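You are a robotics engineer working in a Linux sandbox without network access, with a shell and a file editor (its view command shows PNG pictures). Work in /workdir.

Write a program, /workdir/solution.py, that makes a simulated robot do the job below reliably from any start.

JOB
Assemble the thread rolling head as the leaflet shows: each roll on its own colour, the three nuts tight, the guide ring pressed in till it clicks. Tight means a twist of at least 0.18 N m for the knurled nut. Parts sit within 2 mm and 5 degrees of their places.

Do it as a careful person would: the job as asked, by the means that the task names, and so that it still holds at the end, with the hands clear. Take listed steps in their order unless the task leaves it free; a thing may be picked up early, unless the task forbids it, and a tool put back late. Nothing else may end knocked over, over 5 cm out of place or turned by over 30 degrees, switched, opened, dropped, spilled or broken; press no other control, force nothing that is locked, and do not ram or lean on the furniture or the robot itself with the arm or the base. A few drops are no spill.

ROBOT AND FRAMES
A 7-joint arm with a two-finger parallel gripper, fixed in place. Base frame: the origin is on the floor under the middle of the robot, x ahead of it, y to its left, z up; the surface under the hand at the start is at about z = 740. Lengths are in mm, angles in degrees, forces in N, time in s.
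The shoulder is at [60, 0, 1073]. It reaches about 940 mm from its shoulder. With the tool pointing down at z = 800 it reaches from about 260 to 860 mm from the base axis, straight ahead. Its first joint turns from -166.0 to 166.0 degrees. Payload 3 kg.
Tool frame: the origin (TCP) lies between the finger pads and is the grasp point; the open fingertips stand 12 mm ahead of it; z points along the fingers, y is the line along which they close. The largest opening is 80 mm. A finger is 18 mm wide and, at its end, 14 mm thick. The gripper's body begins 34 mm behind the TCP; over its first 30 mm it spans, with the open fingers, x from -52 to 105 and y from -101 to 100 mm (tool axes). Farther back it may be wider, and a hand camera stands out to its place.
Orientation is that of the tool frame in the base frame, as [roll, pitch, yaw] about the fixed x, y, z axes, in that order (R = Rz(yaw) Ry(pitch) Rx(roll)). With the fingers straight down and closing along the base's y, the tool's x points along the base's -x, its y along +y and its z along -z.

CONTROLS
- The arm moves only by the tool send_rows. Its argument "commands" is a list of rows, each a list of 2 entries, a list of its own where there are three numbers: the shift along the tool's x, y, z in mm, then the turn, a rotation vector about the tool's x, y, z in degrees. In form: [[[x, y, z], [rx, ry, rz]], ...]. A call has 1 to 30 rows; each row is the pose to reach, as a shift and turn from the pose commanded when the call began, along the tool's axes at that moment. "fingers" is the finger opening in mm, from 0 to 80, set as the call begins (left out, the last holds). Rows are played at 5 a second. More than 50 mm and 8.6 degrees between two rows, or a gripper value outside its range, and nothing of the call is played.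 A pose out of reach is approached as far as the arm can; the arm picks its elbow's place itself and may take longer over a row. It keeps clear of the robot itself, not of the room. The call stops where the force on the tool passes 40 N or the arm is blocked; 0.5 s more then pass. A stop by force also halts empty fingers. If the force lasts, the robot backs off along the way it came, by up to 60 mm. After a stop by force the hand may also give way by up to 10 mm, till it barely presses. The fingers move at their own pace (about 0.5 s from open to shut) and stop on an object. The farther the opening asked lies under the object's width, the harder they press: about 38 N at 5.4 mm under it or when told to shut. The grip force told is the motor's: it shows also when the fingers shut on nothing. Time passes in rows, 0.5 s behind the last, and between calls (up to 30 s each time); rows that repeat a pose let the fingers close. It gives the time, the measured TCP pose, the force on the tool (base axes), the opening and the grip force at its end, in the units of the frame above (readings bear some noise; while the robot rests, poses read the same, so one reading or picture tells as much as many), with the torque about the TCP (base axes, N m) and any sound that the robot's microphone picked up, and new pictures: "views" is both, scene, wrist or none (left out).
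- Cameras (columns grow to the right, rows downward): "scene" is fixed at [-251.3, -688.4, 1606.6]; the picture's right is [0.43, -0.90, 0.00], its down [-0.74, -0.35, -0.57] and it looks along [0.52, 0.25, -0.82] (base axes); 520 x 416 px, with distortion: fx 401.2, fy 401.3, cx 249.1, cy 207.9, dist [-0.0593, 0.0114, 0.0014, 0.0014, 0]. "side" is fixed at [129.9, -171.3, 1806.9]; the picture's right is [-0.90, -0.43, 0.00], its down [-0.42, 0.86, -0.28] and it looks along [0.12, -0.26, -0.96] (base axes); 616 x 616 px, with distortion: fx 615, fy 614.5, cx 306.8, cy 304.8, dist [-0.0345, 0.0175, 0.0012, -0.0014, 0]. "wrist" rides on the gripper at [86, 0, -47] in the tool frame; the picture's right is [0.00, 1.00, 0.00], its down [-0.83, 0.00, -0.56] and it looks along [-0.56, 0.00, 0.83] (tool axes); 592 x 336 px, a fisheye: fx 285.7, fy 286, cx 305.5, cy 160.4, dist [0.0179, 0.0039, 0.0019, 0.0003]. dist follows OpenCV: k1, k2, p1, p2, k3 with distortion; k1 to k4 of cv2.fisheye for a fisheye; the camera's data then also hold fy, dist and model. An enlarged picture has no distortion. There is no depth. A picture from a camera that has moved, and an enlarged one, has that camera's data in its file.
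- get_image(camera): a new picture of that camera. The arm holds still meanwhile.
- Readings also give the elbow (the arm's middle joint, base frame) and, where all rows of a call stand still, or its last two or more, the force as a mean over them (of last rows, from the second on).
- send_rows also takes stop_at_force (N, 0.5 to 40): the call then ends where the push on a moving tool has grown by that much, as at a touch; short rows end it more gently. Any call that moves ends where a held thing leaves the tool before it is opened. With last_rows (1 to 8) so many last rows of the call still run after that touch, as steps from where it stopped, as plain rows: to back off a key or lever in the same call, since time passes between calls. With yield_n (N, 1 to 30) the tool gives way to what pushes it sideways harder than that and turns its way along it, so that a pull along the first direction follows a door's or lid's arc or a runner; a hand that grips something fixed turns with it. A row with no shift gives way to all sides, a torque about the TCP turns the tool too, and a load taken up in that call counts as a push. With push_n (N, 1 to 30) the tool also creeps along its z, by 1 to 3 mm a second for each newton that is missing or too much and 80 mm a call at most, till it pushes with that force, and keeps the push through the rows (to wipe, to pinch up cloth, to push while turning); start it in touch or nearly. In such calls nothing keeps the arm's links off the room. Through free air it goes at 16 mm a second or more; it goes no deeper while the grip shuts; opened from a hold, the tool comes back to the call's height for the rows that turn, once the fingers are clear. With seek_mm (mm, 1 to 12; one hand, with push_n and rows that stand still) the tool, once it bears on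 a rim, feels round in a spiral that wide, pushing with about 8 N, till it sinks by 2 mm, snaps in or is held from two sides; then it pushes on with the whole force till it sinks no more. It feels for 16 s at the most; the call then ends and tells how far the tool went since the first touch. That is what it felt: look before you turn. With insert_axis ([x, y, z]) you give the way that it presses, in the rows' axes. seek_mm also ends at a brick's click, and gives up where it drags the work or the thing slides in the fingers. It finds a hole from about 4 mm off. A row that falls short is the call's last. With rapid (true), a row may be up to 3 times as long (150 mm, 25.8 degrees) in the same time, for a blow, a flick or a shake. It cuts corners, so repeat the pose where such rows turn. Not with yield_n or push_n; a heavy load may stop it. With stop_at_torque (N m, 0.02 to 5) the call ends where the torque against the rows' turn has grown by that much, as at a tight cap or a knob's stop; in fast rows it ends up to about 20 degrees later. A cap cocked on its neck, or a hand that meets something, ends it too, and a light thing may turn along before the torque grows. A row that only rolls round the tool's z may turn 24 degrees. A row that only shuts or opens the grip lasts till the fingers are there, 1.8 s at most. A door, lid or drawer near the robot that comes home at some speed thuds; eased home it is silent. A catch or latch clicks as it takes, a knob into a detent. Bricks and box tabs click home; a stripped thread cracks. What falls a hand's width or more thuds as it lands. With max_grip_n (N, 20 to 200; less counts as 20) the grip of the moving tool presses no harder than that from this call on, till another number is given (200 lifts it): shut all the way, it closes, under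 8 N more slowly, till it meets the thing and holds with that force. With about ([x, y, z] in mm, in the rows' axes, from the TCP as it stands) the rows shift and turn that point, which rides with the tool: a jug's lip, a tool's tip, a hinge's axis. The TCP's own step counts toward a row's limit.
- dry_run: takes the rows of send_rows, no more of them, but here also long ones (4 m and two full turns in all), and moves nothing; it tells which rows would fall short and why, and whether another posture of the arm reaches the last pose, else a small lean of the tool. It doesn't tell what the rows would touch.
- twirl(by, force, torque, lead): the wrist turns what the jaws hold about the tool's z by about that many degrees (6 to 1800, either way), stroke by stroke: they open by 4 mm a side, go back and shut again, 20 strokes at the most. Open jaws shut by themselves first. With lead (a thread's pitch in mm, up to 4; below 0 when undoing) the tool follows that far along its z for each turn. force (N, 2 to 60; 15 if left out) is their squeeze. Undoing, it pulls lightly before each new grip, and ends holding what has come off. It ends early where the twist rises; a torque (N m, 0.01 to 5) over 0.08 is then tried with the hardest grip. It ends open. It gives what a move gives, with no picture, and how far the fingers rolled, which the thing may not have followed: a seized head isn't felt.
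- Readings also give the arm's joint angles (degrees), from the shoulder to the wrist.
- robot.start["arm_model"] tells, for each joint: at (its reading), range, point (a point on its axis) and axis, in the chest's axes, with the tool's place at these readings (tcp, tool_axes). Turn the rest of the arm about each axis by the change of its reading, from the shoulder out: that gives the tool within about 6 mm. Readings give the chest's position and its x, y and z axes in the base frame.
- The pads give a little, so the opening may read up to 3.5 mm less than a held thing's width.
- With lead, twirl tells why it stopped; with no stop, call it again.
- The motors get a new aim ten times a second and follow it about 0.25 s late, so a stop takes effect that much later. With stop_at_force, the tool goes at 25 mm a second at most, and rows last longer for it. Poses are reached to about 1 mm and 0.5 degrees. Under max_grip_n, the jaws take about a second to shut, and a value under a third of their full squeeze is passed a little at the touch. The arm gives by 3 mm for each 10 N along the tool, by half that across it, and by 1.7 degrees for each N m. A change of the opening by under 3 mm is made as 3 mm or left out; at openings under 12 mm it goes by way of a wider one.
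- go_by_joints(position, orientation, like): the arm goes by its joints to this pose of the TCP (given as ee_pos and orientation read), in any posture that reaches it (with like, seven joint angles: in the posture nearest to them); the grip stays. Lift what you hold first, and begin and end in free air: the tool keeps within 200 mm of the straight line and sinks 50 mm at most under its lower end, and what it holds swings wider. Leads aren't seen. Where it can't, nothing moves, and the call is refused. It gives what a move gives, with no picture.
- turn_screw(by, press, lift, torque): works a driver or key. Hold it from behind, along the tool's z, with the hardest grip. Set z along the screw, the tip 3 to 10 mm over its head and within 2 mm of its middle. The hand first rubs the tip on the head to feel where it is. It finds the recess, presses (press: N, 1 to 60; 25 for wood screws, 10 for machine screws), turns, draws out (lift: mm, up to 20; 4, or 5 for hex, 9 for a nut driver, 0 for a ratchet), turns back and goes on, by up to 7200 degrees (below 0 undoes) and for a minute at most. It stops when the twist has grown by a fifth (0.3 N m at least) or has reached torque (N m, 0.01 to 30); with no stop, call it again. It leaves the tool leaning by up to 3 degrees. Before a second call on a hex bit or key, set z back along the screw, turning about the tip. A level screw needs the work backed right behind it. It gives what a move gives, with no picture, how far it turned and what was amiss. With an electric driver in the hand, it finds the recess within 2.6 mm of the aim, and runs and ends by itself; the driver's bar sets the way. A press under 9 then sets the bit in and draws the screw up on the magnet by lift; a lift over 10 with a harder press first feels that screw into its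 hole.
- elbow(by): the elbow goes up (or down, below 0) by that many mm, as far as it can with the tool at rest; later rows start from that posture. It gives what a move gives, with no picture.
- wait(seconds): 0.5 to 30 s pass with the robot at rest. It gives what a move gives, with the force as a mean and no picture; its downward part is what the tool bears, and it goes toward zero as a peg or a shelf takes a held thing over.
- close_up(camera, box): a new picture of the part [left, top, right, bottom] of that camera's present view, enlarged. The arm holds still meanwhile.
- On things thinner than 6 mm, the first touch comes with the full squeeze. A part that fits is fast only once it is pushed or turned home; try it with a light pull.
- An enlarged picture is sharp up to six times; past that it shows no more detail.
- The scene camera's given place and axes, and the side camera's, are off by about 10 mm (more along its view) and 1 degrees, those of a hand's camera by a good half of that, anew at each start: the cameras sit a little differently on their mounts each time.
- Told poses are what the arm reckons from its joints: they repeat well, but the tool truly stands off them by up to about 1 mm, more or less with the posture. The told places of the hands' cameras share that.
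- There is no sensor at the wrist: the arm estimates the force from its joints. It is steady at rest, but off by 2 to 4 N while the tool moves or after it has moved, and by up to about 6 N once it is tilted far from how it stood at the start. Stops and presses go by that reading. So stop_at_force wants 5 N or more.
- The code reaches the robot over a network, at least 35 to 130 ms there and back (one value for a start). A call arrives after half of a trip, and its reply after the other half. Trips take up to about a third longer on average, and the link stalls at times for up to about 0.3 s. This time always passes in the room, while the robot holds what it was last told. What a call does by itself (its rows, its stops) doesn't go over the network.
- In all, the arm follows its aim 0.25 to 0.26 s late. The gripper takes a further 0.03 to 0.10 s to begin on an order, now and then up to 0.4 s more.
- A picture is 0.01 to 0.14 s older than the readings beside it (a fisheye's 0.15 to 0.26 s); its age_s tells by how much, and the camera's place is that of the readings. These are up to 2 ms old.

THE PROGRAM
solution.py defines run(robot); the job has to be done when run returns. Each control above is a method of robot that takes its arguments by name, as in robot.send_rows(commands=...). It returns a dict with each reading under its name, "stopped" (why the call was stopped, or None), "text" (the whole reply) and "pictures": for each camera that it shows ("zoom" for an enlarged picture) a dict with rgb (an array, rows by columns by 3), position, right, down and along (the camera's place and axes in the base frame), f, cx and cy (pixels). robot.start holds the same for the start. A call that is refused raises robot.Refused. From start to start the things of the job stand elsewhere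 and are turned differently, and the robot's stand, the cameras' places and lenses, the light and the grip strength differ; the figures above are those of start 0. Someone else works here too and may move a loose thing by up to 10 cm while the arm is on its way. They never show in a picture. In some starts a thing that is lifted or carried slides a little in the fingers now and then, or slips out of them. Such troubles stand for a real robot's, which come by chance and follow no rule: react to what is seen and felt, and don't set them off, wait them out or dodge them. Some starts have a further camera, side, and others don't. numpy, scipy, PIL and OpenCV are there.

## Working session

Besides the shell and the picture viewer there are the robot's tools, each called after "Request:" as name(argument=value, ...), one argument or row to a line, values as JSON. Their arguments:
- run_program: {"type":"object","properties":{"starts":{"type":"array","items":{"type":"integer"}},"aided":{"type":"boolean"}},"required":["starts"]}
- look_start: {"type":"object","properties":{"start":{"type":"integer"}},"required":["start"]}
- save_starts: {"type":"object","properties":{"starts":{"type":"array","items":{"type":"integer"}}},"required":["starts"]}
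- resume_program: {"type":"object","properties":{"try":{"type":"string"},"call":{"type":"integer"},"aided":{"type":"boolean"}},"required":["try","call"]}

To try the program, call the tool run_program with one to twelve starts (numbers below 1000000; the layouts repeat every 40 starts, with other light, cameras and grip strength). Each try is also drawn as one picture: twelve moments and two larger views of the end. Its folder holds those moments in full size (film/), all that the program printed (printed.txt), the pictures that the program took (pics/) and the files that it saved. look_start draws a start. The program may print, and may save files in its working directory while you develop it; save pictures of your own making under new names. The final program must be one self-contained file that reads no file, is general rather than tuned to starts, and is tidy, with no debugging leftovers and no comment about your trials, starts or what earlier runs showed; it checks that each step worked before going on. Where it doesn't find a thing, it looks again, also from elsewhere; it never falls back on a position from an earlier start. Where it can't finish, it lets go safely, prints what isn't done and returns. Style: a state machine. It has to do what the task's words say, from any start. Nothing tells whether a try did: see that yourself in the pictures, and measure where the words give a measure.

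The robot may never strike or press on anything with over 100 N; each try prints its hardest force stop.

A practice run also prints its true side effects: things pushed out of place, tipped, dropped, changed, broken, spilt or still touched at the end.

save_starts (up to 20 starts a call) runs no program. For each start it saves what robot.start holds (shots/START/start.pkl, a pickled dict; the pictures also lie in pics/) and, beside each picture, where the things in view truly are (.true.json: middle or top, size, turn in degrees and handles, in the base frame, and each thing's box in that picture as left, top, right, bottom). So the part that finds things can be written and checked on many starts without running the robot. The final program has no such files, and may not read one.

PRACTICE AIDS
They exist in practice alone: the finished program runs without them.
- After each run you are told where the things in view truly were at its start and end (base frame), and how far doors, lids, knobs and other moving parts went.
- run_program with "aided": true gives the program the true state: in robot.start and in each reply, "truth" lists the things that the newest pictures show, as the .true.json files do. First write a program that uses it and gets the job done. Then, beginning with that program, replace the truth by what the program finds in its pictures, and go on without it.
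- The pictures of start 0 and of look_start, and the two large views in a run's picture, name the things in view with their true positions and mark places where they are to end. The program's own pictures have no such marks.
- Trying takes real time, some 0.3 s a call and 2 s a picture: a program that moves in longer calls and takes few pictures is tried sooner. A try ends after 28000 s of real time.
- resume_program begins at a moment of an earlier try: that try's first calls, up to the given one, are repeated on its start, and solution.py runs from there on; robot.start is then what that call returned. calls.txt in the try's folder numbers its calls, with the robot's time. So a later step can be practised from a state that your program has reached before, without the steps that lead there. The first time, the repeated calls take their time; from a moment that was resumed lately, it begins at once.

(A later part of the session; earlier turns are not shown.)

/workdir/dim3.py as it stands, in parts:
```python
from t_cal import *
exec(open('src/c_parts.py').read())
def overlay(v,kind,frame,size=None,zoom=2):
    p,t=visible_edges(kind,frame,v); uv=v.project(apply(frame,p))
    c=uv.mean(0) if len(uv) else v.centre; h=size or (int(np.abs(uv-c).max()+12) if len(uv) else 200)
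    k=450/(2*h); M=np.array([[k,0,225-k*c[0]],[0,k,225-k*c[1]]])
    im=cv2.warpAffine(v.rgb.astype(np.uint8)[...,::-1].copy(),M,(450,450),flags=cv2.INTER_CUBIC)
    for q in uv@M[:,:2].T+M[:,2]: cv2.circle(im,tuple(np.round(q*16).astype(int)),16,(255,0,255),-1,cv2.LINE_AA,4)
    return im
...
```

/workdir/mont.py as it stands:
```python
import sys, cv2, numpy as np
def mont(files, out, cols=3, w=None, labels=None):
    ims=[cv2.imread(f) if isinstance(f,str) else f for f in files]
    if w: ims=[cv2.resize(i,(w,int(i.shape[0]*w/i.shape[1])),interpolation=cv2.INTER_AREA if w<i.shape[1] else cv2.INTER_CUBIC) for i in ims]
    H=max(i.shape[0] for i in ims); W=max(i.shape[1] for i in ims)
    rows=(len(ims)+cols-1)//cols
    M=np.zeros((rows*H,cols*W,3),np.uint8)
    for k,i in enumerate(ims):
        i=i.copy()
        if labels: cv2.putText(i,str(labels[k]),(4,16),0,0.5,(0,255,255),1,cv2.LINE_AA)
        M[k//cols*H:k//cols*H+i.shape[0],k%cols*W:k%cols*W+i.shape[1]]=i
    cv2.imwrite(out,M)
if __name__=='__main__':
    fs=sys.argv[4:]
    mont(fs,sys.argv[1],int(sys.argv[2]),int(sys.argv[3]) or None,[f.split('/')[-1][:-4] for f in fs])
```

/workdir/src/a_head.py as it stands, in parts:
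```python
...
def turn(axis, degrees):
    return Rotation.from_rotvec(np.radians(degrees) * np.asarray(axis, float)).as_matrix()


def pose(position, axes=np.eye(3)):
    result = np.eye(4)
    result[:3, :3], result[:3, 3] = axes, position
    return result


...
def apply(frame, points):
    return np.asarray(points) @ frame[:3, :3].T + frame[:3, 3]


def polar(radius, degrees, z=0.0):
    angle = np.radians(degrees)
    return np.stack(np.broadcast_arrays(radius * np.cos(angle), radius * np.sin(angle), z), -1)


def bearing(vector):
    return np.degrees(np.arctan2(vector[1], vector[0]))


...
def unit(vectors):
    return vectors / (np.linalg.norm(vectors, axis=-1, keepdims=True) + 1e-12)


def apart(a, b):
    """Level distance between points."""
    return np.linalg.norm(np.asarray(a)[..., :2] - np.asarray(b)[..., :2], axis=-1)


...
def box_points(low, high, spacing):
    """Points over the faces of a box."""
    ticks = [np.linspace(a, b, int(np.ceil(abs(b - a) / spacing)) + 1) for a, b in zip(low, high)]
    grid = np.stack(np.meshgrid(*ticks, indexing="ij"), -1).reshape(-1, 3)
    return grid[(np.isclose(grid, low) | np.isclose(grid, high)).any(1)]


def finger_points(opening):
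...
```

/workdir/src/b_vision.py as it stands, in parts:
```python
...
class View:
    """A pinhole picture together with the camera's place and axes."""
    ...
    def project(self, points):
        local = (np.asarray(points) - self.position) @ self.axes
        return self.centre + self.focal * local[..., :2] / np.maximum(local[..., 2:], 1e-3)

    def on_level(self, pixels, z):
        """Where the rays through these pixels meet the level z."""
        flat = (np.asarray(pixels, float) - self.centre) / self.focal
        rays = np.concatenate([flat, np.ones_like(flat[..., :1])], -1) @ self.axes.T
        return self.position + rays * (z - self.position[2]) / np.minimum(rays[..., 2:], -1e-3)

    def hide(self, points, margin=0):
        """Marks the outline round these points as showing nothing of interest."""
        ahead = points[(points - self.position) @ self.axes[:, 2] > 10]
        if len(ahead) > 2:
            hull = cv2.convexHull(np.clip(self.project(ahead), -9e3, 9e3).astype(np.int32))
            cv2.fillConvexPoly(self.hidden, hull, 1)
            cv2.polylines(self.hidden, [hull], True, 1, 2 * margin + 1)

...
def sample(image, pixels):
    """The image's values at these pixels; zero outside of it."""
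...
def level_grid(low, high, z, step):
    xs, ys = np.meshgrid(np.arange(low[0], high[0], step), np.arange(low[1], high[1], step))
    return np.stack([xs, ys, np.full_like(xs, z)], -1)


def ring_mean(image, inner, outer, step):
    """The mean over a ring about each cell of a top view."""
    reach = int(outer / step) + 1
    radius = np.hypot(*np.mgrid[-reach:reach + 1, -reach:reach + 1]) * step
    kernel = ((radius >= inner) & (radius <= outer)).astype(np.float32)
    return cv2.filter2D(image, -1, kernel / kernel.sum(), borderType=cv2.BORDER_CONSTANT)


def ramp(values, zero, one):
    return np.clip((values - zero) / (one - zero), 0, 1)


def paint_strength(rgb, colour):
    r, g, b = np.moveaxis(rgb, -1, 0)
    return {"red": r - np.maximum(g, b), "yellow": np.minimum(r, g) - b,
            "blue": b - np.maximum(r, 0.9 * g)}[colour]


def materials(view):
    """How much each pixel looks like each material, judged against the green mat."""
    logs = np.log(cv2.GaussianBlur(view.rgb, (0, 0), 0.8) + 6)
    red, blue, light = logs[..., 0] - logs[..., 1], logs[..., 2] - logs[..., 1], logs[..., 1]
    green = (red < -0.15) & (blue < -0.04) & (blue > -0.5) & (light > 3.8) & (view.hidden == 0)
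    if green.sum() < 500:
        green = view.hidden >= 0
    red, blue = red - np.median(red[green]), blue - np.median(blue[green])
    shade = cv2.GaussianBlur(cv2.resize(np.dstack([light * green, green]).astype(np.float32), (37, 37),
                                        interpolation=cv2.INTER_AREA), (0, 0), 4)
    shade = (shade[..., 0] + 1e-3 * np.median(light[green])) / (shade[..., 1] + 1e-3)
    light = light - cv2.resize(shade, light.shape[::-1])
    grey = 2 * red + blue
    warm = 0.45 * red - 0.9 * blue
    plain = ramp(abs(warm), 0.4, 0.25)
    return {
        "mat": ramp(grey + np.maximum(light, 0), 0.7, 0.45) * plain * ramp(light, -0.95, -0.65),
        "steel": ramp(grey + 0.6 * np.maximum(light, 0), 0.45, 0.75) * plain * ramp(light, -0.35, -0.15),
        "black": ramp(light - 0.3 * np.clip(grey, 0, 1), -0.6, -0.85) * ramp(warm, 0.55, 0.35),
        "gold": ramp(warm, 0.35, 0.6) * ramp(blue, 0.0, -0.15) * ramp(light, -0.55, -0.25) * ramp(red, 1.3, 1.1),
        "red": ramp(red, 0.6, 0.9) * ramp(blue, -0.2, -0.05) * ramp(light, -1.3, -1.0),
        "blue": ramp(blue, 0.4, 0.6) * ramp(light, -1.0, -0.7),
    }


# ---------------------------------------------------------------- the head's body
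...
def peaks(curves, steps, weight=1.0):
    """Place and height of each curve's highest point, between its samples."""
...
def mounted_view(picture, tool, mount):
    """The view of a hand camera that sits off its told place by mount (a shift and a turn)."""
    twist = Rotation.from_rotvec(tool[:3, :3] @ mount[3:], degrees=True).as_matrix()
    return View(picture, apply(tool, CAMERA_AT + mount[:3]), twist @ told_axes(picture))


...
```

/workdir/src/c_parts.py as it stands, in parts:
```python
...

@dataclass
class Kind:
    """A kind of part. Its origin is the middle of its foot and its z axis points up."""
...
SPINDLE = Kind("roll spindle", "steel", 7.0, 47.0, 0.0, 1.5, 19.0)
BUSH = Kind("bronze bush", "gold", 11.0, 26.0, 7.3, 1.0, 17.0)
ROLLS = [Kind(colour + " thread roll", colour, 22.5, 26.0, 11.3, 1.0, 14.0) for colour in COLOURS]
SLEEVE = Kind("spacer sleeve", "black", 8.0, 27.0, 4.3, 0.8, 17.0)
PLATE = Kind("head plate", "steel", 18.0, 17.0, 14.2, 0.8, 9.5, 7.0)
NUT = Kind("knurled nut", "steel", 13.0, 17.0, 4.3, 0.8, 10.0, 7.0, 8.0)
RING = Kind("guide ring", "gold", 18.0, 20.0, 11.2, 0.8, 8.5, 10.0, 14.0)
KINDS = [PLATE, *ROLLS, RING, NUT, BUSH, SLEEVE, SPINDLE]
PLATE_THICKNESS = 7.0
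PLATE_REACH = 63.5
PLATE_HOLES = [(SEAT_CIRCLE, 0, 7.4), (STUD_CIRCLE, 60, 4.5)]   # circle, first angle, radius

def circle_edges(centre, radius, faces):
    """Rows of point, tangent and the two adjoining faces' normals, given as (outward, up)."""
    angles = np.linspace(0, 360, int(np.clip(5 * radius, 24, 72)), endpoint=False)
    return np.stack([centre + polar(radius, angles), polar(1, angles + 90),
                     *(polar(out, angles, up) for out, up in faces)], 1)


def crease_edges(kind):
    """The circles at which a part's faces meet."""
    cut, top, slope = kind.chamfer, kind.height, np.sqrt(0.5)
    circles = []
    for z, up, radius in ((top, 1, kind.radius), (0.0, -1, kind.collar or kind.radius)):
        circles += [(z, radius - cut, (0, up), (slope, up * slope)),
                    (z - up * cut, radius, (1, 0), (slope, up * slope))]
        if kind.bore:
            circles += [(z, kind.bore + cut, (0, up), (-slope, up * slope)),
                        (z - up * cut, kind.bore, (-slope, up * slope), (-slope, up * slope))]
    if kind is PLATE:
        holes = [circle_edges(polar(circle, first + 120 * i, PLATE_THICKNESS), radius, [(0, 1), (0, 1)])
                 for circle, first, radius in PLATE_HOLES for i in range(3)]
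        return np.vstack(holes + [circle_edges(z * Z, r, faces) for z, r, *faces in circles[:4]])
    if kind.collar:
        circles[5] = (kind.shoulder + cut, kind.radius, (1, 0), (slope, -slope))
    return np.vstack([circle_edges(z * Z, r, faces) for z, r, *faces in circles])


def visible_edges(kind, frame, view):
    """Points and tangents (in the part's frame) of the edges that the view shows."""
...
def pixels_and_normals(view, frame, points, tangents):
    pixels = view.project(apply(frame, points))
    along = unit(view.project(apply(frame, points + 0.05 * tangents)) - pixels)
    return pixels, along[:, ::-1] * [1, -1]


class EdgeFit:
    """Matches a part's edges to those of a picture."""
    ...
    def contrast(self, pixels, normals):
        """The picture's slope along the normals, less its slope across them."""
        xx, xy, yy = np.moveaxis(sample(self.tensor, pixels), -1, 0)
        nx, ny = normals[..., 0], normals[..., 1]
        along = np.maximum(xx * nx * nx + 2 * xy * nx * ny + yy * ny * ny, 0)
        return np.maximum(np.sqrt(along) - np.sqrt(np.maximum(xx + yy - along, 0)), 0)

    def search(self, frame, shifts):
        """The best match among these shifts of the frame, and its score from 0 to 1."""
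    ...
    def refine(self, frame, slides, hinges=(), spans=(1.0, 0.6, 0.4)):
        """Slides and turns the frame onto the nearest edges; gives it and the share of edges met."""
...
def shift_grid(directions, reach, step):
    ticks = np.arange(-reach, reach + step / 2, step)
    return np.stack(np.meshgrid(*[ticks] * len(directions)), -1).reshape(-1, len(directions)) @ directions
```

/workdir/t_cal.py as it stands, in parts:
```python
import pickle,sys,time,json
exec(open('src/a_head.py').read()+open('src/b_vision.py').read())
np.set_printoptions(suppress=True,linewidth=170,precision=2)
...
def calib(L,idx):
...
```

View /workdir/v/a.png

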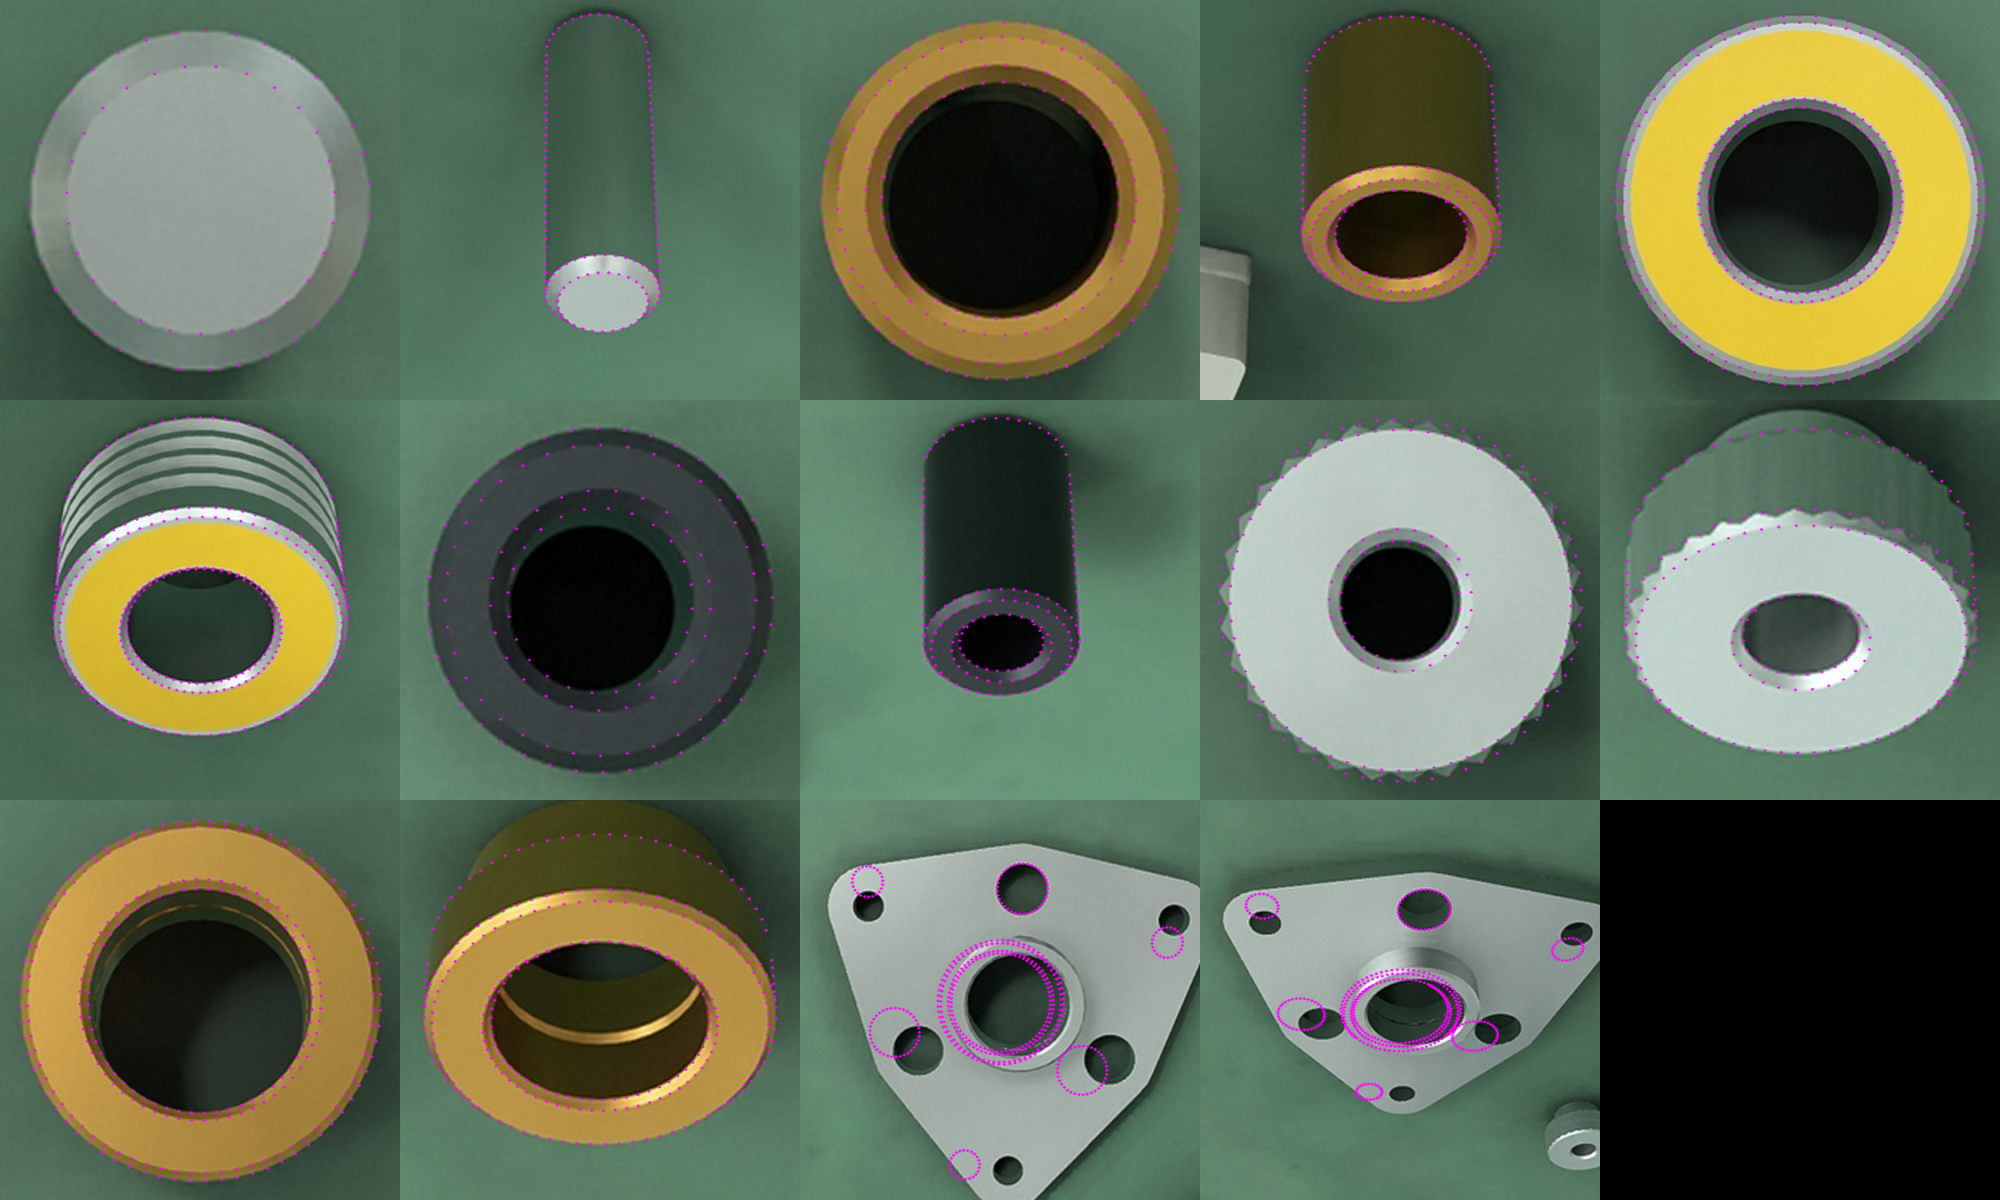

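```bash
cd /workdir; cat > dim4.py <<'EOF'
from dim3 import *
L=pickle.load(open('runs/005_start0/log.pkl','rb'))
m,b,e=calib(L,range(9)); Z0=b[2,3]-70
V=[mounted_view(l['cam'],pose(l['p'],l['R']),m) for l in L]
def circ(kind,vs,c,r,far=False,span=0.5):
    Es=[EdgeFit(kind,v) for v in vs]; x=np.r_[c,r]
    for it in range(4):
        O=[]
        for E in Es:
            a=np.arange(0,360,4); p=polar(x[3],a); t=polar(1,a+90); F=pose(x[:3])
            px,n=pixels_and_normals(E.view,F,p,t); steps=np.linspace(-1,1,21)*max(2.5,span*E.view.focal/np.linalg.norm(x[:3]-E.view.position))
            off,h=peaks(E.contrast(px[:,None]+steps[:,None]*n[:,None],n[:,None]),steps); O.append((E,px,n,off,ramp(h,0.01,0.05),a))
        f=lambda y:np.concatenate([w*(((E.view.project(y[:3]+polar(y[3],a))-px)*n).sum(1)-off) for E,px,n,off,w,a in O])
        s=least_squares(f,x,loss='cauchy',f_scale=0.4); x=s.x
    return np.r_[x[:2],x[2]-Z0,x[3]]
vs=V[21:23]; best=[]
for v in vs:
    E=EdgeFit(PLATE,v); sc,F=max((E.search(pose([122,-676,Z0],turn(Z,y)),shift_grid([X,Y],12,0.7)) for y in range(0,120,2)),key=lambda a:a[0])
    F,sh=E.refine(F,np.array([X,Y]),[Z]); print(sc,F[:3,3],sh,bearing(F[:3,0]))
ims=[overlay(v,PLATE,F) for v in vs]
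for circle,first,r in PLATE_HOLES:
    for i in range(3):
        x=circ(PLATE,vs,apply(F,polar(circle,first+120*i,7)),r,span=1); print('hole',x,apart(x,F[:3,3]).round(2))
for r,h in ((17.2,17),(15,17),(14,16.2),(18,16.2)): print('boss',circ(PLATE,vs,apply(F,h*Z),r))
for r,h in ((12.25,17.4),(5.15,17.4),(4.35,16.6)): print('nut',circ(NUT,V[17:19],[139.03,-542.3,Z0+h],r))
for r,h in ((17.2,19.4),(12,19.4),(11.2,18.6),(18,18.6)): print('ring',circ(RING,V[19:21],[45.27,-514.6,Z0+h],r))
for r,h in ((21.5,25.7),(20.7,25.7),(12.5,25.7),(11.3,24.7),(22.5,24.7)): print('roll',circ(RING,V[13:15],[380.24,-182.1,Z0+h],r,span=0.35))
for r,h in ((10,26),(8.3,26),(7.3,25),(11,25)): print('bush',circ(RING,V[11:13],[496.5,-230,Z0+h],r,span=0.35))
# leaflet: fit plane by photo-consistency
LL=pickle.load(open('runs/006_start2/log.pkl','rb')); m2,b2=pickle.load(open('runs/006_start2/cal.pkl','rb'))
W=[mounted_view(l['cam'],pose(l['p'],l['R']),m2) for l in LL[6:10]]
k=592/400
def tri(ls):
    A=np.zeros((3,3));bb=np.zeros(3)
    for v,uv in ls:
        d=unit(v.on_level(np.array(uv)*k,0)-v.position);M=np.eye(3)-np.outer(d,d);A+=M;bb+=M@v.position
    return np.linalg.solve(A,bb)
c0=W[0].on_level(np.array([178,286])*k,740); c1=W[2].on_level(np.array([200.5,292])*k,740); print(c0,c1,np.linalg.norm(c0-c1))
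e=unit(c1-c0); n=np.cross(Z,e); n*=np.sign(n@(c0-b2[:3,3]))
# slope from the side edge seen in view 0
for uv in ([175,400],):
    d=unit(W[0].on_level(np.array(uv)*k,0)-W[0].position); t=((c0-W[0].position)@e)/(d@e); q=W[0].position+t*d-c0; print(q@n,q[2],np.degrees(np.arctan2(q[2],q@n)))
s=pickle.load(open('shots/2/start.pkl','rb')); v=View(s['pictures']['scene']); im=s['pictures']['scene']['rgb'][...,::-1].copy()
for sl,col in ((45,(255,0,0)),(50,(0,255,0)),(55,(0,0,255)),(60,(255,0,255))):
    up=297*(np.cos(np.radians(sl))*n+np.sin(np.radians(sl))*Z); cv2.polylines(im,[v.project([c0,c1,c1+up,c0+up]).astype(np.int32)],True,col,1)
mont(ims+[cv2.resize(im[30:260,180:410],(450,450))],'v/a.png',3)
EOF
python3 dim4.py
```

```text
0.7577981669858639 [ 129.99 -679.51  740.04] 0.5659574468085107 91.79429096900569
0.7779090908779166 [ 129.78 -679.45  740.04] 0.6077981651376146 91.76889830954597
hole [ 128.79 -646.53    7.01    7.46] 32.94
hole [ 101.84 -696.9     6.91    7.45] 32.94
hole [ 158.97 -695.14    6.89    7.46] 33.15
hole [  84.11 -654.97    6.95    4.43] 51.82
hole [ 131.53 -731.59    6.81    4.45] 52.17
hole [ 174.05 -652.16    6.96    4.48] 52.01
boss [ 129.92 -679.44   16.95   18.52]
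boss [ 129.83 -679.54   16.13   14.73]
boss [ 129.83 -679.54   16.13   14.73]
boss [ 129.92 -679.44   16.94   18.52]
nut [ 139.05 -542.33   16.8    12.27]
nut [ 139.05 -542.32   16.92    5.19]
nut [ 139.11 -542.35   15.96    4.31]
ring [  45.3  -514.68   20.19   17.14]
ring [  45.29 -514.69   20.24   11.91]
ring [  45.29 -514.67   19.29   11.1 ]
ring [  45.29 -514.69   19.31   17.95]
roll [ 380.22 -182.09   26.     21.45]
roll [ 380.22 -182.1    26.09   20.48]
roll [ 380.4  -182.23   26.04   12.45]
roll [ 380.21 -182.08   24.73   11.25]
roll [ 380.22 -182.1    24.83   22.49]
bush [ 496.48 -229.98   26.4     9.98]
bush [ 496.49 -229.98   26.42    8.25]
bush [ 496.48 -229.97   25.39    7.21]
bush [ 496.47 -229.99   25.43   10.99]
[393.03 614.78 740.  ] [685.46 314.27 740.  ] 419.3123796834544
104.45198333404315 116.73433217272964 48.17833753336175
```

View /workdir/v/a.png

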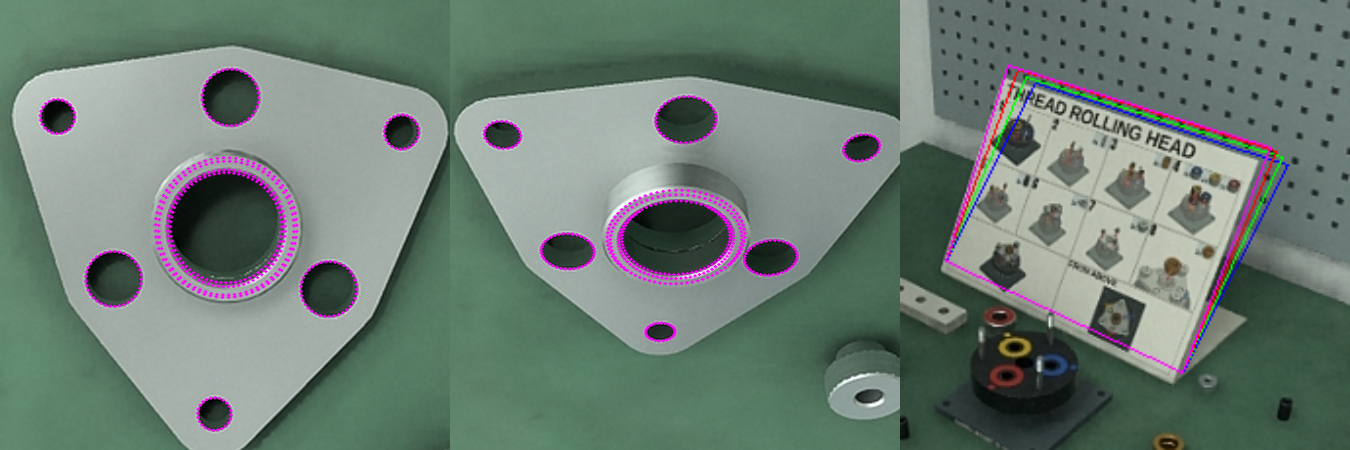

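```bash
cd /workdir; cat > hand.py <<'EOF'
from dim3 import *
def boxlines(lo,hi):
    c=np.array([[x,y,z] for x in (lo[0],hi[0]) for y in (lo[1],hi[1]) for z in (lo[2],hi[2])])
    return [(c[i],c[j]) for i in range(8) for j in range(i) if (c[i]!=c[j]).sum()==1]
ims=[]
for s,k in ((4,10),(11,10),(11,11),(14,10),(5,11),(14,11)):
    L=pickle.load(open(f'runs/006_start{s}/log.pkl','rb')); m,b=pickle.load(open(f'runs/006_start{s}/cal.pkl','rb'))
    l=L[k]; v=View(l['cam']); T=pose(l['p'],l['R'])
    im=cv2.resize(l['cam']['rgb'][...,::-1],None,fx=1.25,fy=1.25)
    # align by the stud tops of the body
    st=v.project(apply(b,polar(52,60+120*np.arange(3),45)))
    for q in st: cv2.circle(im,tuple((q*1.25).astype(int)),3,(0,255,255),-1)
    w=(80,30)[k-10]/2
    for lo,hi,col in (((-20,-101,-100),(20,101,-34),(255,0,255)),((-52,-45,-95),(-25,45,-45),(0,255,0)),((70,-15,-70),(105,15,-38),(0,255,255)),((-9,w,-6),(9,w+14,12),(0,0,255)),((-9,-w-14,-6),(9,-w,12),(0,0,255))):
        for a,c in boxlines(lo,hi): p=(v.project(apply(T,[a,c]))*1.25).astype(int); cv2.line(im,tuple(p[0]),tuple(p[1]),col,1,cv2.LINE_AA)
    ims.append(im)
mont(ims,'v/a.png',3)
EOF
python3 hand.py
```

```text
(no output)
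```

View /workdir/v/a.png

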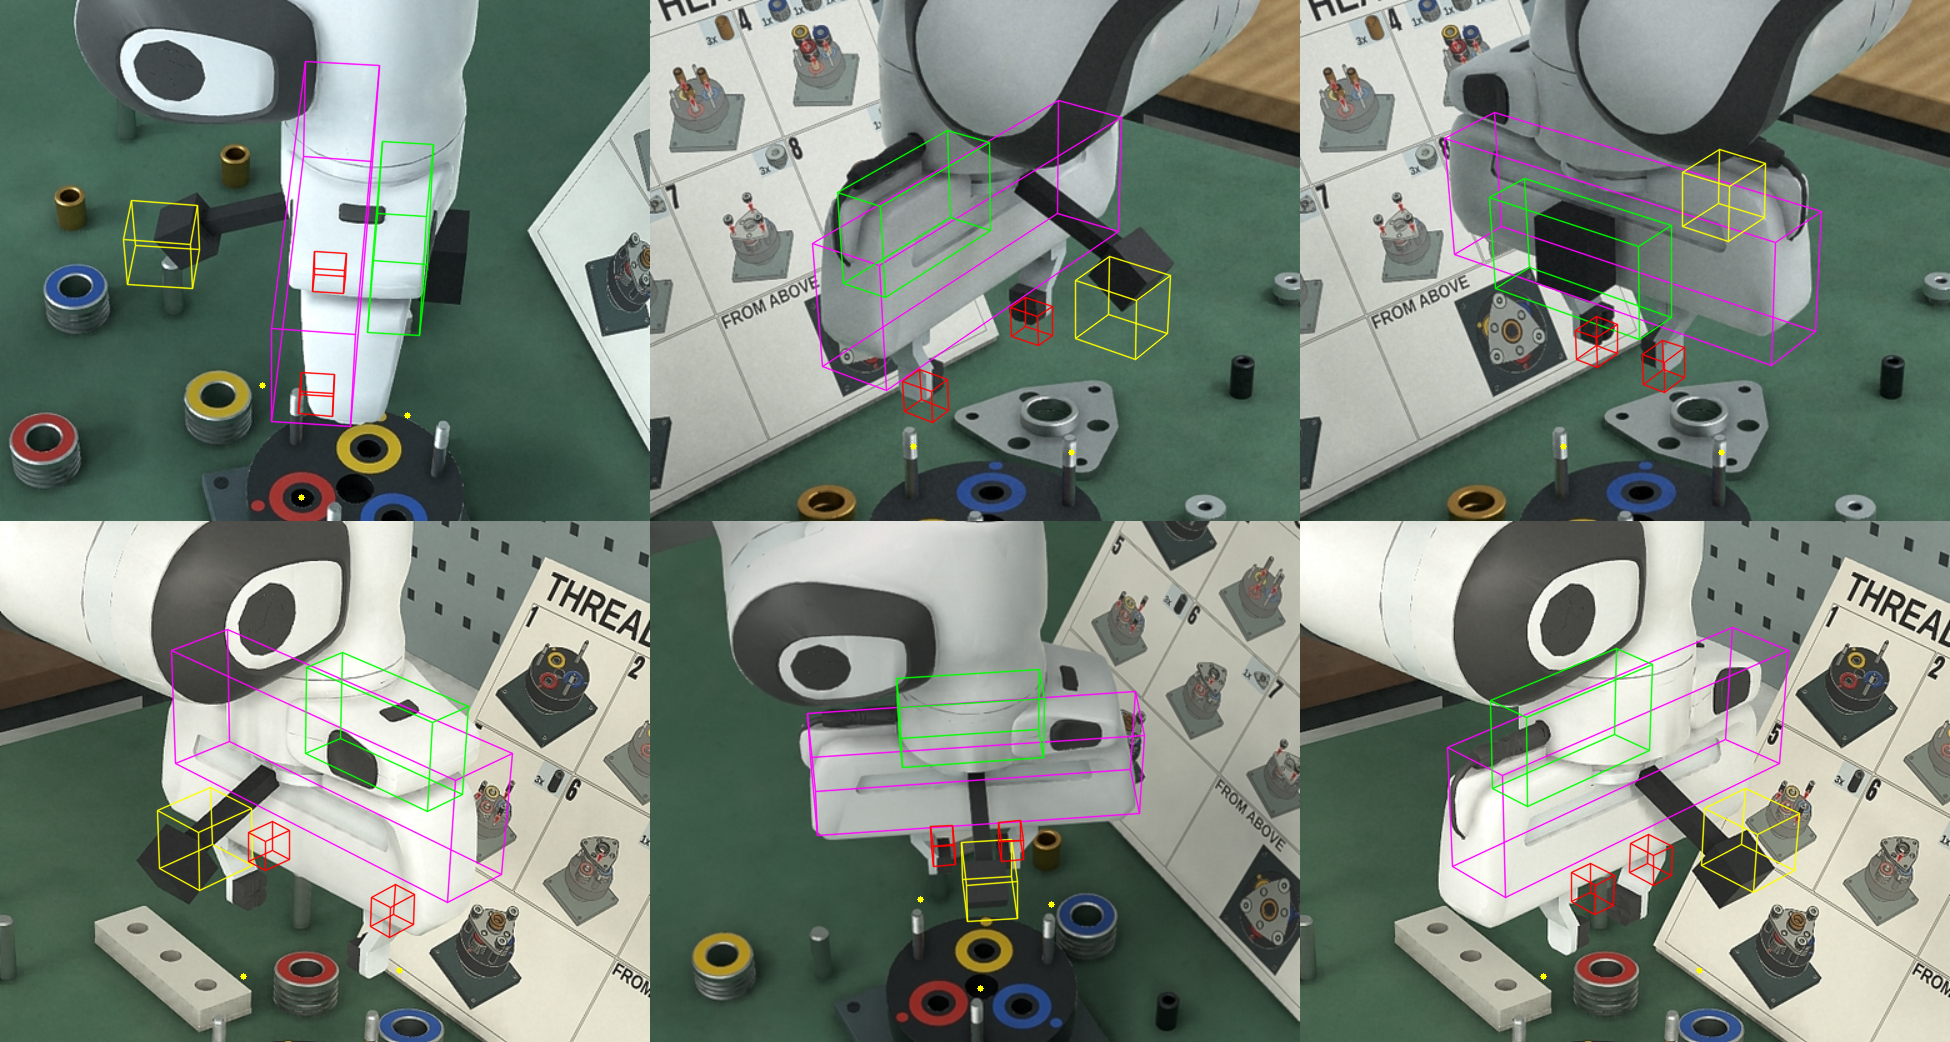

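```bash
cd /workdir; python3 - <<'EOF'
s=open('src/c_parts.py').read()
s=s.replace('11.0, 26.0, 7.3, 1.0, 17.0','11.0, 26.4, 7.25, 1.0, 17.0').replace('22.5, 26.0, 11.3, 1.0','22.5, 26.0, 11.25, 1.0')
s=s.replace('18.0, 17.0, 14.2, 0.8, 9.5, 7.0','19.4, 17.0, 14.7, 0.85, 8.5, 7.0').replace('18.0, 20.0, 11.2, 0.8, 8.5, 10.0, 14.0','18.0, 20.2, 11.1, 0.85, 8.5, 10.2, 14.5')
s=s.replace('(SEAT_CIRCLE, 0, 7.4), (STUD_CIRCLE, 60, 4.5)','(SEAT_CIRCLE, 0, 7.45), (STUD_CIRCLE, 60, 4.45)')
s=s.replace('''    return np.vstack([circle_edges(z * Z, r, faces) for z, r, *faces in circles])
''','''    if kind in ROLLS:
        circles[2] = (top, 12.45, (0, 1), (0, 1))
        circles.append((top, 20.5, (0, 1), (0, 1)))
    return np.vstack([circle_edges(z * Z, r, faces) for z, r, *faces in circles])
''')
s=s.replace('@dataclass\nclass Kind','@dataclass(eq=False)\nclass Kind')
s+='''@dataclass(eq=False)
class Part:
    kind: Kind
    frame: np.ndarray
    score: float = 1.0

    @property
    def middle(self):
        return apply(self.frame, self.kind.height / 2 * Z)


def standing_score(kind, top):
    """How much each cell looks like such a part's top; top(material, height) gives a top view."""
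    def mean(material, inner, outer, height=kind.height):
        return ring_mean(top(material, height), inner, outer, 1.0)

    if kind is PLATE:
        level = PLATE_THICKNESS
        return np.min([mean("steel", 21, 25, level), 1.3 * mean("steel", 27, 39, level),
                       1.2 - mean("steel", 0, 12), 1.15 - mean("steel", 66, 72, level),
                       1.4 - mean("steel", 50, 60, level)], 0)
    if kind is SLEEVE:
        level = kind.height / 2
        return np.min([mean("black", 0, 7.5, level) * mean("black", 0, 7.5),
                       1.6 * mean("mat", 12, 17, level) - 0.2], 0)
    material = "gold" if kind.material == "yellow" else kind.material
    inner = kind.bore + 1 if kind.bore else 0
    scores = [mean(material, inner, kind.radius - (2.5 if kind in ROLLS else 1)),
              1.1 - 1.3 * mean(material, kind.radius + 2, kind.radius + 5),
              0.2 + 1.3 * mean("mat", kind.radius + 3, kind.radius + 12)]
    if material != "steel":
        scores.append(1.2 - mean(material, 0, kind.bore - 2))
    return np.min(scores, 0)


def sight_parts(view, looks, bench_z):
    """The parts that stand upright on the bench in this view."""
    rows, columns = view.hidden.shape
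    corners = view.on_level([[0, 0], [columns, 0], [0, rows], [columns, rows]], bench_z)
    reach = 1.5 * (view.position[2] - bench_z)
    low = np.maximum(corners.min(0), view.position - reach)
    high = np.minimum(corners.max(0), view.position + reach)
    grid = level_grid(low, high, bench_z, 1.0)
    pixels, tops = {}, {}

    def top(material, height):
        if height not in pixels:
            pixels[height] = view.project(grid + height * Z)
        if (material, height) not in tops:
            tops[material, height] = sample(looks[material], pixels[height])
        return tops[material, height]

    parts = []
    for kind in KINDS:
        score = standing_score(kind, top)
        shown = ring_mean(top("shown", kind.height), 0, kind.radius + 4, 1.0)
        score = cv2.GaussianBlur(score * (shown > 0.93), (0, 0), 1.0)
        labels, count = ndimage.label(score > 0.55)
        for label in range(1, count + 1):
            weights = np.where(labels == label, score - 0.55, 0)
            cell = ndimage.center_of_mass(weights ** 2)
            part = Part(kind, pose([low[0] + cell[1], low[1] + cell[0], bench_z]), weights.max() + 0.55)
            if not any(overlap(part, other) for other in parts):
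                parts.append(part)
    return parts


def overlap(part, other):
    extent = sum(42.0 if p.kind is PLATE else p.kind.radius for p in (part, other))
    return apart(part.middle, other.middle) < extent - 1


'''
open('src/c_parts.py','w').write(s)
s=open('src/b_vision.py').read()
s=s.replace('''    return {
        "mat"''','''    looks = {
        "shown": 1.0,
        "mat"''').replace('''ramp(light, -1.0, -0.7),
    }
''','''ramp(light, -1.0, -0.7),
    }
    return {name: (look * (1 - view.hidden)).astype(np.float32) for name, look in looks.items()}
''').replace('* ramp(warm, 0.55, 0.35),','* ramp(abs(warm), 0.55, 0.35) * ramp(red, 0.9, 0.7),')
open('src/b_vision.py','w').write(s)
EOF
cat > src/d_bench.py <<'EOF'
# ---------------------------------------------------------------- the bench

BASE_HALF, BASE_HEIGHT = 80.0, 13.0
LEAFLET_WIDTH, LEAFLET_LENGTH, LEAFLET_SLOPE = 420.0, 300.0, 51.0
CLUTTER_HEIGHT = 24.0
HAND = np.vstack([box_points((-22, -101, -55), (22, 101, -34), 11), box_points((-32, -103, -105), (32, 103, -55), 16),
                  box_points((-53, -24, -92), (-25, 24, -42), 12), box_points((66, -18, -76), (106, 18, -36), 12),
                  box_points((25, -8, -105), (75, 8, -60), 16), box_points((-48, -90, -170), (48, 48, -105), 32)])


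def wrist_at(tool):
    """Where the wrist's middle lies when the arm stretches toward this tool pose."""
    along = tool[:3, 2]
    flange = tool[:3, 3] - 207 * along
    outward = flange - SHOULDER
    return flange - 88 * unit(outward - (outward @ along) * along)


def reachable(tool):
    return 230 < np.linalg.norm(wrist_at(tool) - SHOULDER) < 708


def prism_gap(level_gap, points, top):
    rise = points[:, 2] - top
    return np.where((level_gap > 0) & (rise > 0), np.hypot(level_gap, rise), np.maximum(level_gap, rise))


def cylinder_gap(points, centre, radius, top):
    return prism_gap(apart(points, centre) - radius, points, top)


class Bench:
    """What is known of the bench: the head, the leaflet, the loose parts and the bare mat."""
    STEP = 2.0

    def __init__(self, body):
        self.body = body
        self.z = body[2, 3] - FACE_HEIGHT
        self.loose, self.fitted = [], []
        self.leaflet = None
        self.grid = level_grid(body[:3, 3] - 660, body[:3, 3] + 660, self.z, self.STEP)
        self.bare = np.zeros(self.grid.shape[:2], bool)
        self.white = np.zeros_like(self.bare)
        self.clutter_gap = np.full(self.bare.shape, 1e3, np.float32)
        self.studs = apply(body, polar(STUD_CIRCLE, 60 + 120 * np.arange(3)))

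    def cells(self, table, points):
        index = np.round((points[..., :2] - self.grid[0, 0, :2]) / self.STEP).astype(int)
        index = np.clip(index, 0, min(table.shape) - 1)
        return table[index[..., 1], index[..., 0]]

    def hide_head(self, view):
        rim = np.arange(0, 360, 15)
        top = 53 if any(part.kind is PLATE for part in self.fitted) else 28 * bool(self.fitted)
        view.hide(apply(self.body, np.vstack([polar(FACE_RADIUS + 1, rim, z) for z in (-30, 0)]
                                             + [polar(58, rim, top)])), 1)
        view.hide(apply(self.body, box_points((-BASE_HALF, -BASE_HALF, -FACE_HEIGHT),
                                              (BASE_HALF, BASE_HALF, BASE_HEIGHT - FACE_HEIGHT), 200)))
        for stud in self.studs:
            view.hide(stud + np.vstack([polar(14 if top > 50 else 6, rim, z) for z in (0, max(top, STUD_LENGTH))]), 1)

    def observe(self, view):
        """Enters what the view shows; gives the parts in it."""
        self.hide_head(view)
        looks = materials(view)
        pixels = view.project(self.grid)
        steep = apart(self.grid, view.position) < 1.5 * (view.position[2] - self.z)
        self.bare |= steep & (sample(looks["mat"], pixels) > 0.6)
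        self.white |= steep & (sample(looks["steel"], pixels) > 0.6)
        parts = [part for part in sight_parts(view, looks, self.z) if self.may_stand(part)]
        for part in parts:
            rivals = [other for other in self.loose if overlap(part, other)]
            if all(other.kind is part.kind or other.score < part.score for other in rivals):
                self.loose = [other for other in self.loose if other not in rivals] + [part]
        return parts

    def may_stand(self, part):
        foot = part.frame[None, :3, 3]
        return self.base_gap(foot)[0] > 0 and self.leaflet_gap(foot + Z)[0] > 0

    def map_fixtures(self):
        """Finds the leaflet's foot and whatever else lies about; tells whether the leaflet was seen."""
        solid = self.white & ~self.bare
        for part in self.loose:
            solid &= apart(self.grid, part.middle) > part.kind.extent + 5
        solid = ndimage.binary_opening(solid, iterations=2)
        self.clutter_gap = ndimage.distance_transform_edt(~solid) * self.STEP - self.STEP / 2
        border = self.grid[solid & ndimage.binary_dilation(self.bare, iterations=2)]
        best = 0
        for yaw in bearing(self.body[:3, 0]) + 180 + np.arange(-50, 50, 0.5):
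            local = (border - self.body[:3, 3]) @ turn(Z, yaw)
            counts, edges = np.histogram(local[:, 0], np.arange(110, 420, 2))
            counts = np.convolve(counts, np.ones(2), "valid")
            if counts.max() > best:
                best, depth = counts.max(), edges[counts.argmax() + 1]
                foot = np.sort(local[abs(local[:, 0] - depth) < 3, 1])
                inside = np.searchsorted(foot, foot + LEAFLET_WIDTH + 4) - np.arange(len(foot))
                ends = foot[inside.argmax()], foot[inside.argmax() + inside.max() - 1]
                place = pose(self.body[:3, 3] + turn(Z, yaw) @ [depth - 2, np.mean(ends), -FACE_HEIGHT], turn(Z, yaw))
        if best > 100:
            self.leaflet = place, LEAFLET_WIDTH - min(ends[1] - ends[0], LEAFLET_WIDTH) / 2
            self.loose = [part for part in self.loose if self.may_stand(part)]
        return best > 100

    def leaflet_gap(self, points):
        if self.leaflet is None:
            return np.full(len(points), 1e3)
        place, half = self.leaflet
        back, across, up = apply(np.linalg.inv(place), points).T
        cos, sin, _ = polar(1, LEAFLET_SLOPE)
        along = np.clip(back * cos + up * sin, 0, LEAFLET_LENGTH)
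        front = np.where(up * cos > back * sin, np.hypot(back - along * cos, up - along * sin),
                         np.maximum(up - LEAFLET_LENGTH * sin, up * cos - back * sin))
        side = abs(across) - half
        return np.where((front > 0) & (side > 0), np.hypot(front, side), np.maximum(front, side))

    def base_gap(self, points):
        local = abs(apply(np.linalg.inv(self.body), points)[:, :2]) - BASE_HALF
        return prism_gap(np.linalg.norm(np.maximum(local, 0), axis=1) + np.minimum(local.max(1), 0),
                         points, self.z + BASE_HEIGHT)

    def gap(self, points, ignore=None):
        """Each point's distance from the nearest thing on the bench."""
        gaps = [self.leaflet_gap(points), self.base_gap(points),
                cylinder_gap(points, self.body[:3, 3], FACE_RADIUS, self.body[2, 3]),
                prism_gap(self.cells(self.clutter_gap, points), points, self.z + CLUTTER_HEIGHT)]
        gaps += [cylinder_gap(points, stud, 4.0, stud[2] + STUD_LENGTH) for stud in self.studs]
        for part in self.loose + self.fitted:
            if part is not ignore:
                top = part.middle[2] + part.kind.height / 2
                gaps.append(cylinder_gap(points, part.middle, part.kind.radius, top))
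                if part.kind is PLATE:
                    gaps.append(cylinder_gap(points, part.middle, PLATE_REACH, part.frame[2, 3] + PLATE_THICKNESS))
        return np.min(gaps, 0)

    def room(self, tool, opening, ignore=None):
        """The room round the fingers, and that round the rest of the hand and the forearm."""
        hand = apply(tool, HAND)
        wrist = wrist_at(tool)
        forearm = wrist + np.arange(0, 250, 50)[:, None] * unit(SHOULDER - wrist)
        return (self.gap(apply(tool, np.vstack(finger_points(opening))), ignore).min(),
                min(self.gap(hand).min(), hand[:, 2].min() - self.z, self.gap(forearm).min() - 60))


EOF
cat > build.py <<'EOF'
import sys,glob
parts=['a_head','b_vision','c_parts','d_bench','e_arm','f_machine']
import os
src=''.join(open(f'/workdir/src/{p}.py').read() for p in parts if os.path.exists(f'/workdir/src/{p}.py'))
if __name__=='__main__':
    for extra in sys.argv[1:]: src+='\n\n'+open(f'/workdir/src/{extra}.py').read()
    open('/workdir/solution.py','w').write(src)
EOF
cat > lib.py <<'EOF'
import pickle,sys,time,json,glob,build
exec(build.src)
np.set_printoptions(suppress=True,linewidth=170,precision=2)
from mont import mont
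def overlay(v,kind,frame,size=None,px=450,label=None):
    p,t=visible_edges(kind,frame,v); uv=v.project(apply(frame,p))
    c=(uv.min(0)+uv.max(0))/2 if len(uv) else v.centre; h=size or (int(np.abs(uv-c).max()*1.15+12) if len(uv) else 200)
    k=px/(2*h); M=np.array([[k,0,px/2-k*c[0]],[0,k,px/2-k*c[1]]])
    im=cv2.warpAffine(v.rgb.astype(np.uint8)[...,::-1].copy(),M,(px,px),flags=cv2.INTER_CUBIC)
    for q in uv@M[:,:2].T+M[:,2]: cv2.circle(im,tuple(np.round(q*16).astype(int)),16,(255,0,255),-1,cv2.LINE_AA,4)
    if label: cv2.putText(im,label,(3,14),0,0.42,(0,255,255),1,cv2.LINE_AA)
    return im
def truth(s): return json.load(open(f'shots/{s}/pics/000_scene.true.json'))['things']
EOF
cat > t_det.py <<'EOF'
from lib import *
ims=[]
for s in (2,4,5,11,14,17):
    L=pickle.load(open(f'runs/006_start{s}/log.pkl','rb')); m,b=pickle.load(open(f'runs/006_start{s}/cal.pkl','rb'))
    B=Bench(b); t=time.time(); T=truth(s); low=[]
    for l in L[6:10]:
        tool=pose(l['p'],l['R']); v=mounted_view(l['cam'],tool,m)
        for f in finger_points(80): v.hide(apply(tool,f),6)
        for p in B.observe(v):
            e=min((apart(p.middle,th['centre']) for th in T if th['name']==p.kind.name),default=0)
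            if e>3 and p.kind is not PLATE or e>14 or p.score<0.7: low.append((p.kind.name,round(float(p.score),2),round(float(e),1)))
    t1=time.time()-t; ok=B.map_fixtures()
    print(s,round(t1,1),round(time.time()-t-t1,1),len(B.loose),ok,B.leaflet[1],low)
    print('   missing',[th['name'] for th in T if not any(p.kind.name==th['name'] and apart(p.middle,th['centre'])<14 for p in B.loose)])
    im=np.dstack([B.white*120,B.bare*120,(B.clutter_gap<0)*200]).astype(np.uint8)
    for p in B.loose: cv2.circle(im,tuple(((p.middle[:2]-B.grid[0,0,:2])/2).astype(int)),int(p.kind.extent/2)+1,(255,255,255),1)
    q=apply(B.leaflet[0],[[0,-B.leaflet[1],0],[0,B.leaflet[1],0]]); q=((q[:,:2]-B.grid[0,0,:2])/2).astype(int); cv2.line(im,tuple(q[0]),tuple(q[1]),(0,255,255),1)
    ims.append(im)
mont(ims,'v/a.png',3,520)
EOF
python3 t_det.py
```

```text
2 9.2 0.8 54 True 299.06618535569197 [('head plate', 0.56, 652.2), ('head plate', 0.69, 655.6), ('head plate', 0.61, 798.2), ('knurled nut', 0.56, 486.7), ('knurled nut', 0.67, 313.2), ('knurled nut', 0.56, 370.5), ('knurled nut', 0.57, 492.2), ('knurled nut', 0.58, 484.8), ('knurled nut', 0.59, 454.7), ('knurled nut', 0.57, 803.1), ('knurled nut', 0.6, 807.6), ('spacer sleeve', 0.77, 11.5), ('roll spindle', 0.67, 185.3), ('roll spindle', 0.76, 75.0), ('roll spindle', 0.55, 216.8), ('roll spindle', 0.74, 124.2), ('roll spindle', 0.62, 177.9), ('roll spindle', 0.61, 330.3), ('head plate', 0.72, 443.7), ('head plate', 0.84, 479.6), ('head plate', 0.57, 657.4), ('head plate', 0.57, 618.5), ('knurled nut', 0.61, 353.9), ('knurled nut', 0.63, 490.6), ('knurled nut', 0.55, 537.8), ('knurled nut', 0.58, 369.6), ('knurled nut', 0.56, 492.2), ('knurled nut', 0.58, 485.3), ('bronze bush', 0.62, 78.2), ('spacer sleeve', 0.55, 132.9), ('spacer sleeve',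 0.61, 2.8), ('roll spindle', 0.63, 57.7), ('roll spindle', 0.8, 115.0), ('roll spindle', 0.7, 134.0), ('roll spindle', 0.59, 128.8), ('head plate', 0.57, 28.7), ('head plate', 0.78, 440.9), ('head plate', 0.57, 525.4), ('yellow thread roll', 0.63, 507.2), ('knurled nut', 0.64, 233.6), ('knurled nut', 0.56, 383.7), ('knurled nut', 0.57, 49.8), ('knurled nut', 0.56, 354.1), ('knurled nut', 0.66, 348.9), ('spacer sleeve', 0.86, 5.6), ('spacer sleeve', 0.55, 116.6), ('spacer sleeve', 0.79, 6.8), ('spacer sleeve', 0.79, 3.3), ('roll spindle', 0.63, 413.2), ('roll spindle', 0.56, 20.5), ('roll spindle', 0.66, 395.7), ('roll spindle', 0.75, 90.5), ('roll spindle', 0.6, 350.0), ('roll spindle', 0.6, 261.8), ('roll spindle', 0.73, 142.9), ('roll spindle', 0.65, 93.8), ('yellow thread roll', 0.66, 511.3), ('knurled nut', 0.57, 92.0), ('knurled nut', 0.64, 116.4), ('knurled nut', 0.55, 101.3), ('knurled nut', 0.63, 126.5), ('spacer sleeve', 0.79, 5.2), ('roll spindle', 0.62, 483.5), ('roll spindle', 0.59, 299.7)]
   missing []Traceback (most recent call last):
  File "/workdir/t_det.py", line 13, in <module>
    print(s,round(t1,1),round(time.time()-t-t1,1),len(B.loose),ok,B.leaflet[1],low)
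                                                                  ~~~~~~~~~^^^
TypeError: 'NoneType' object is not subscriptable
```

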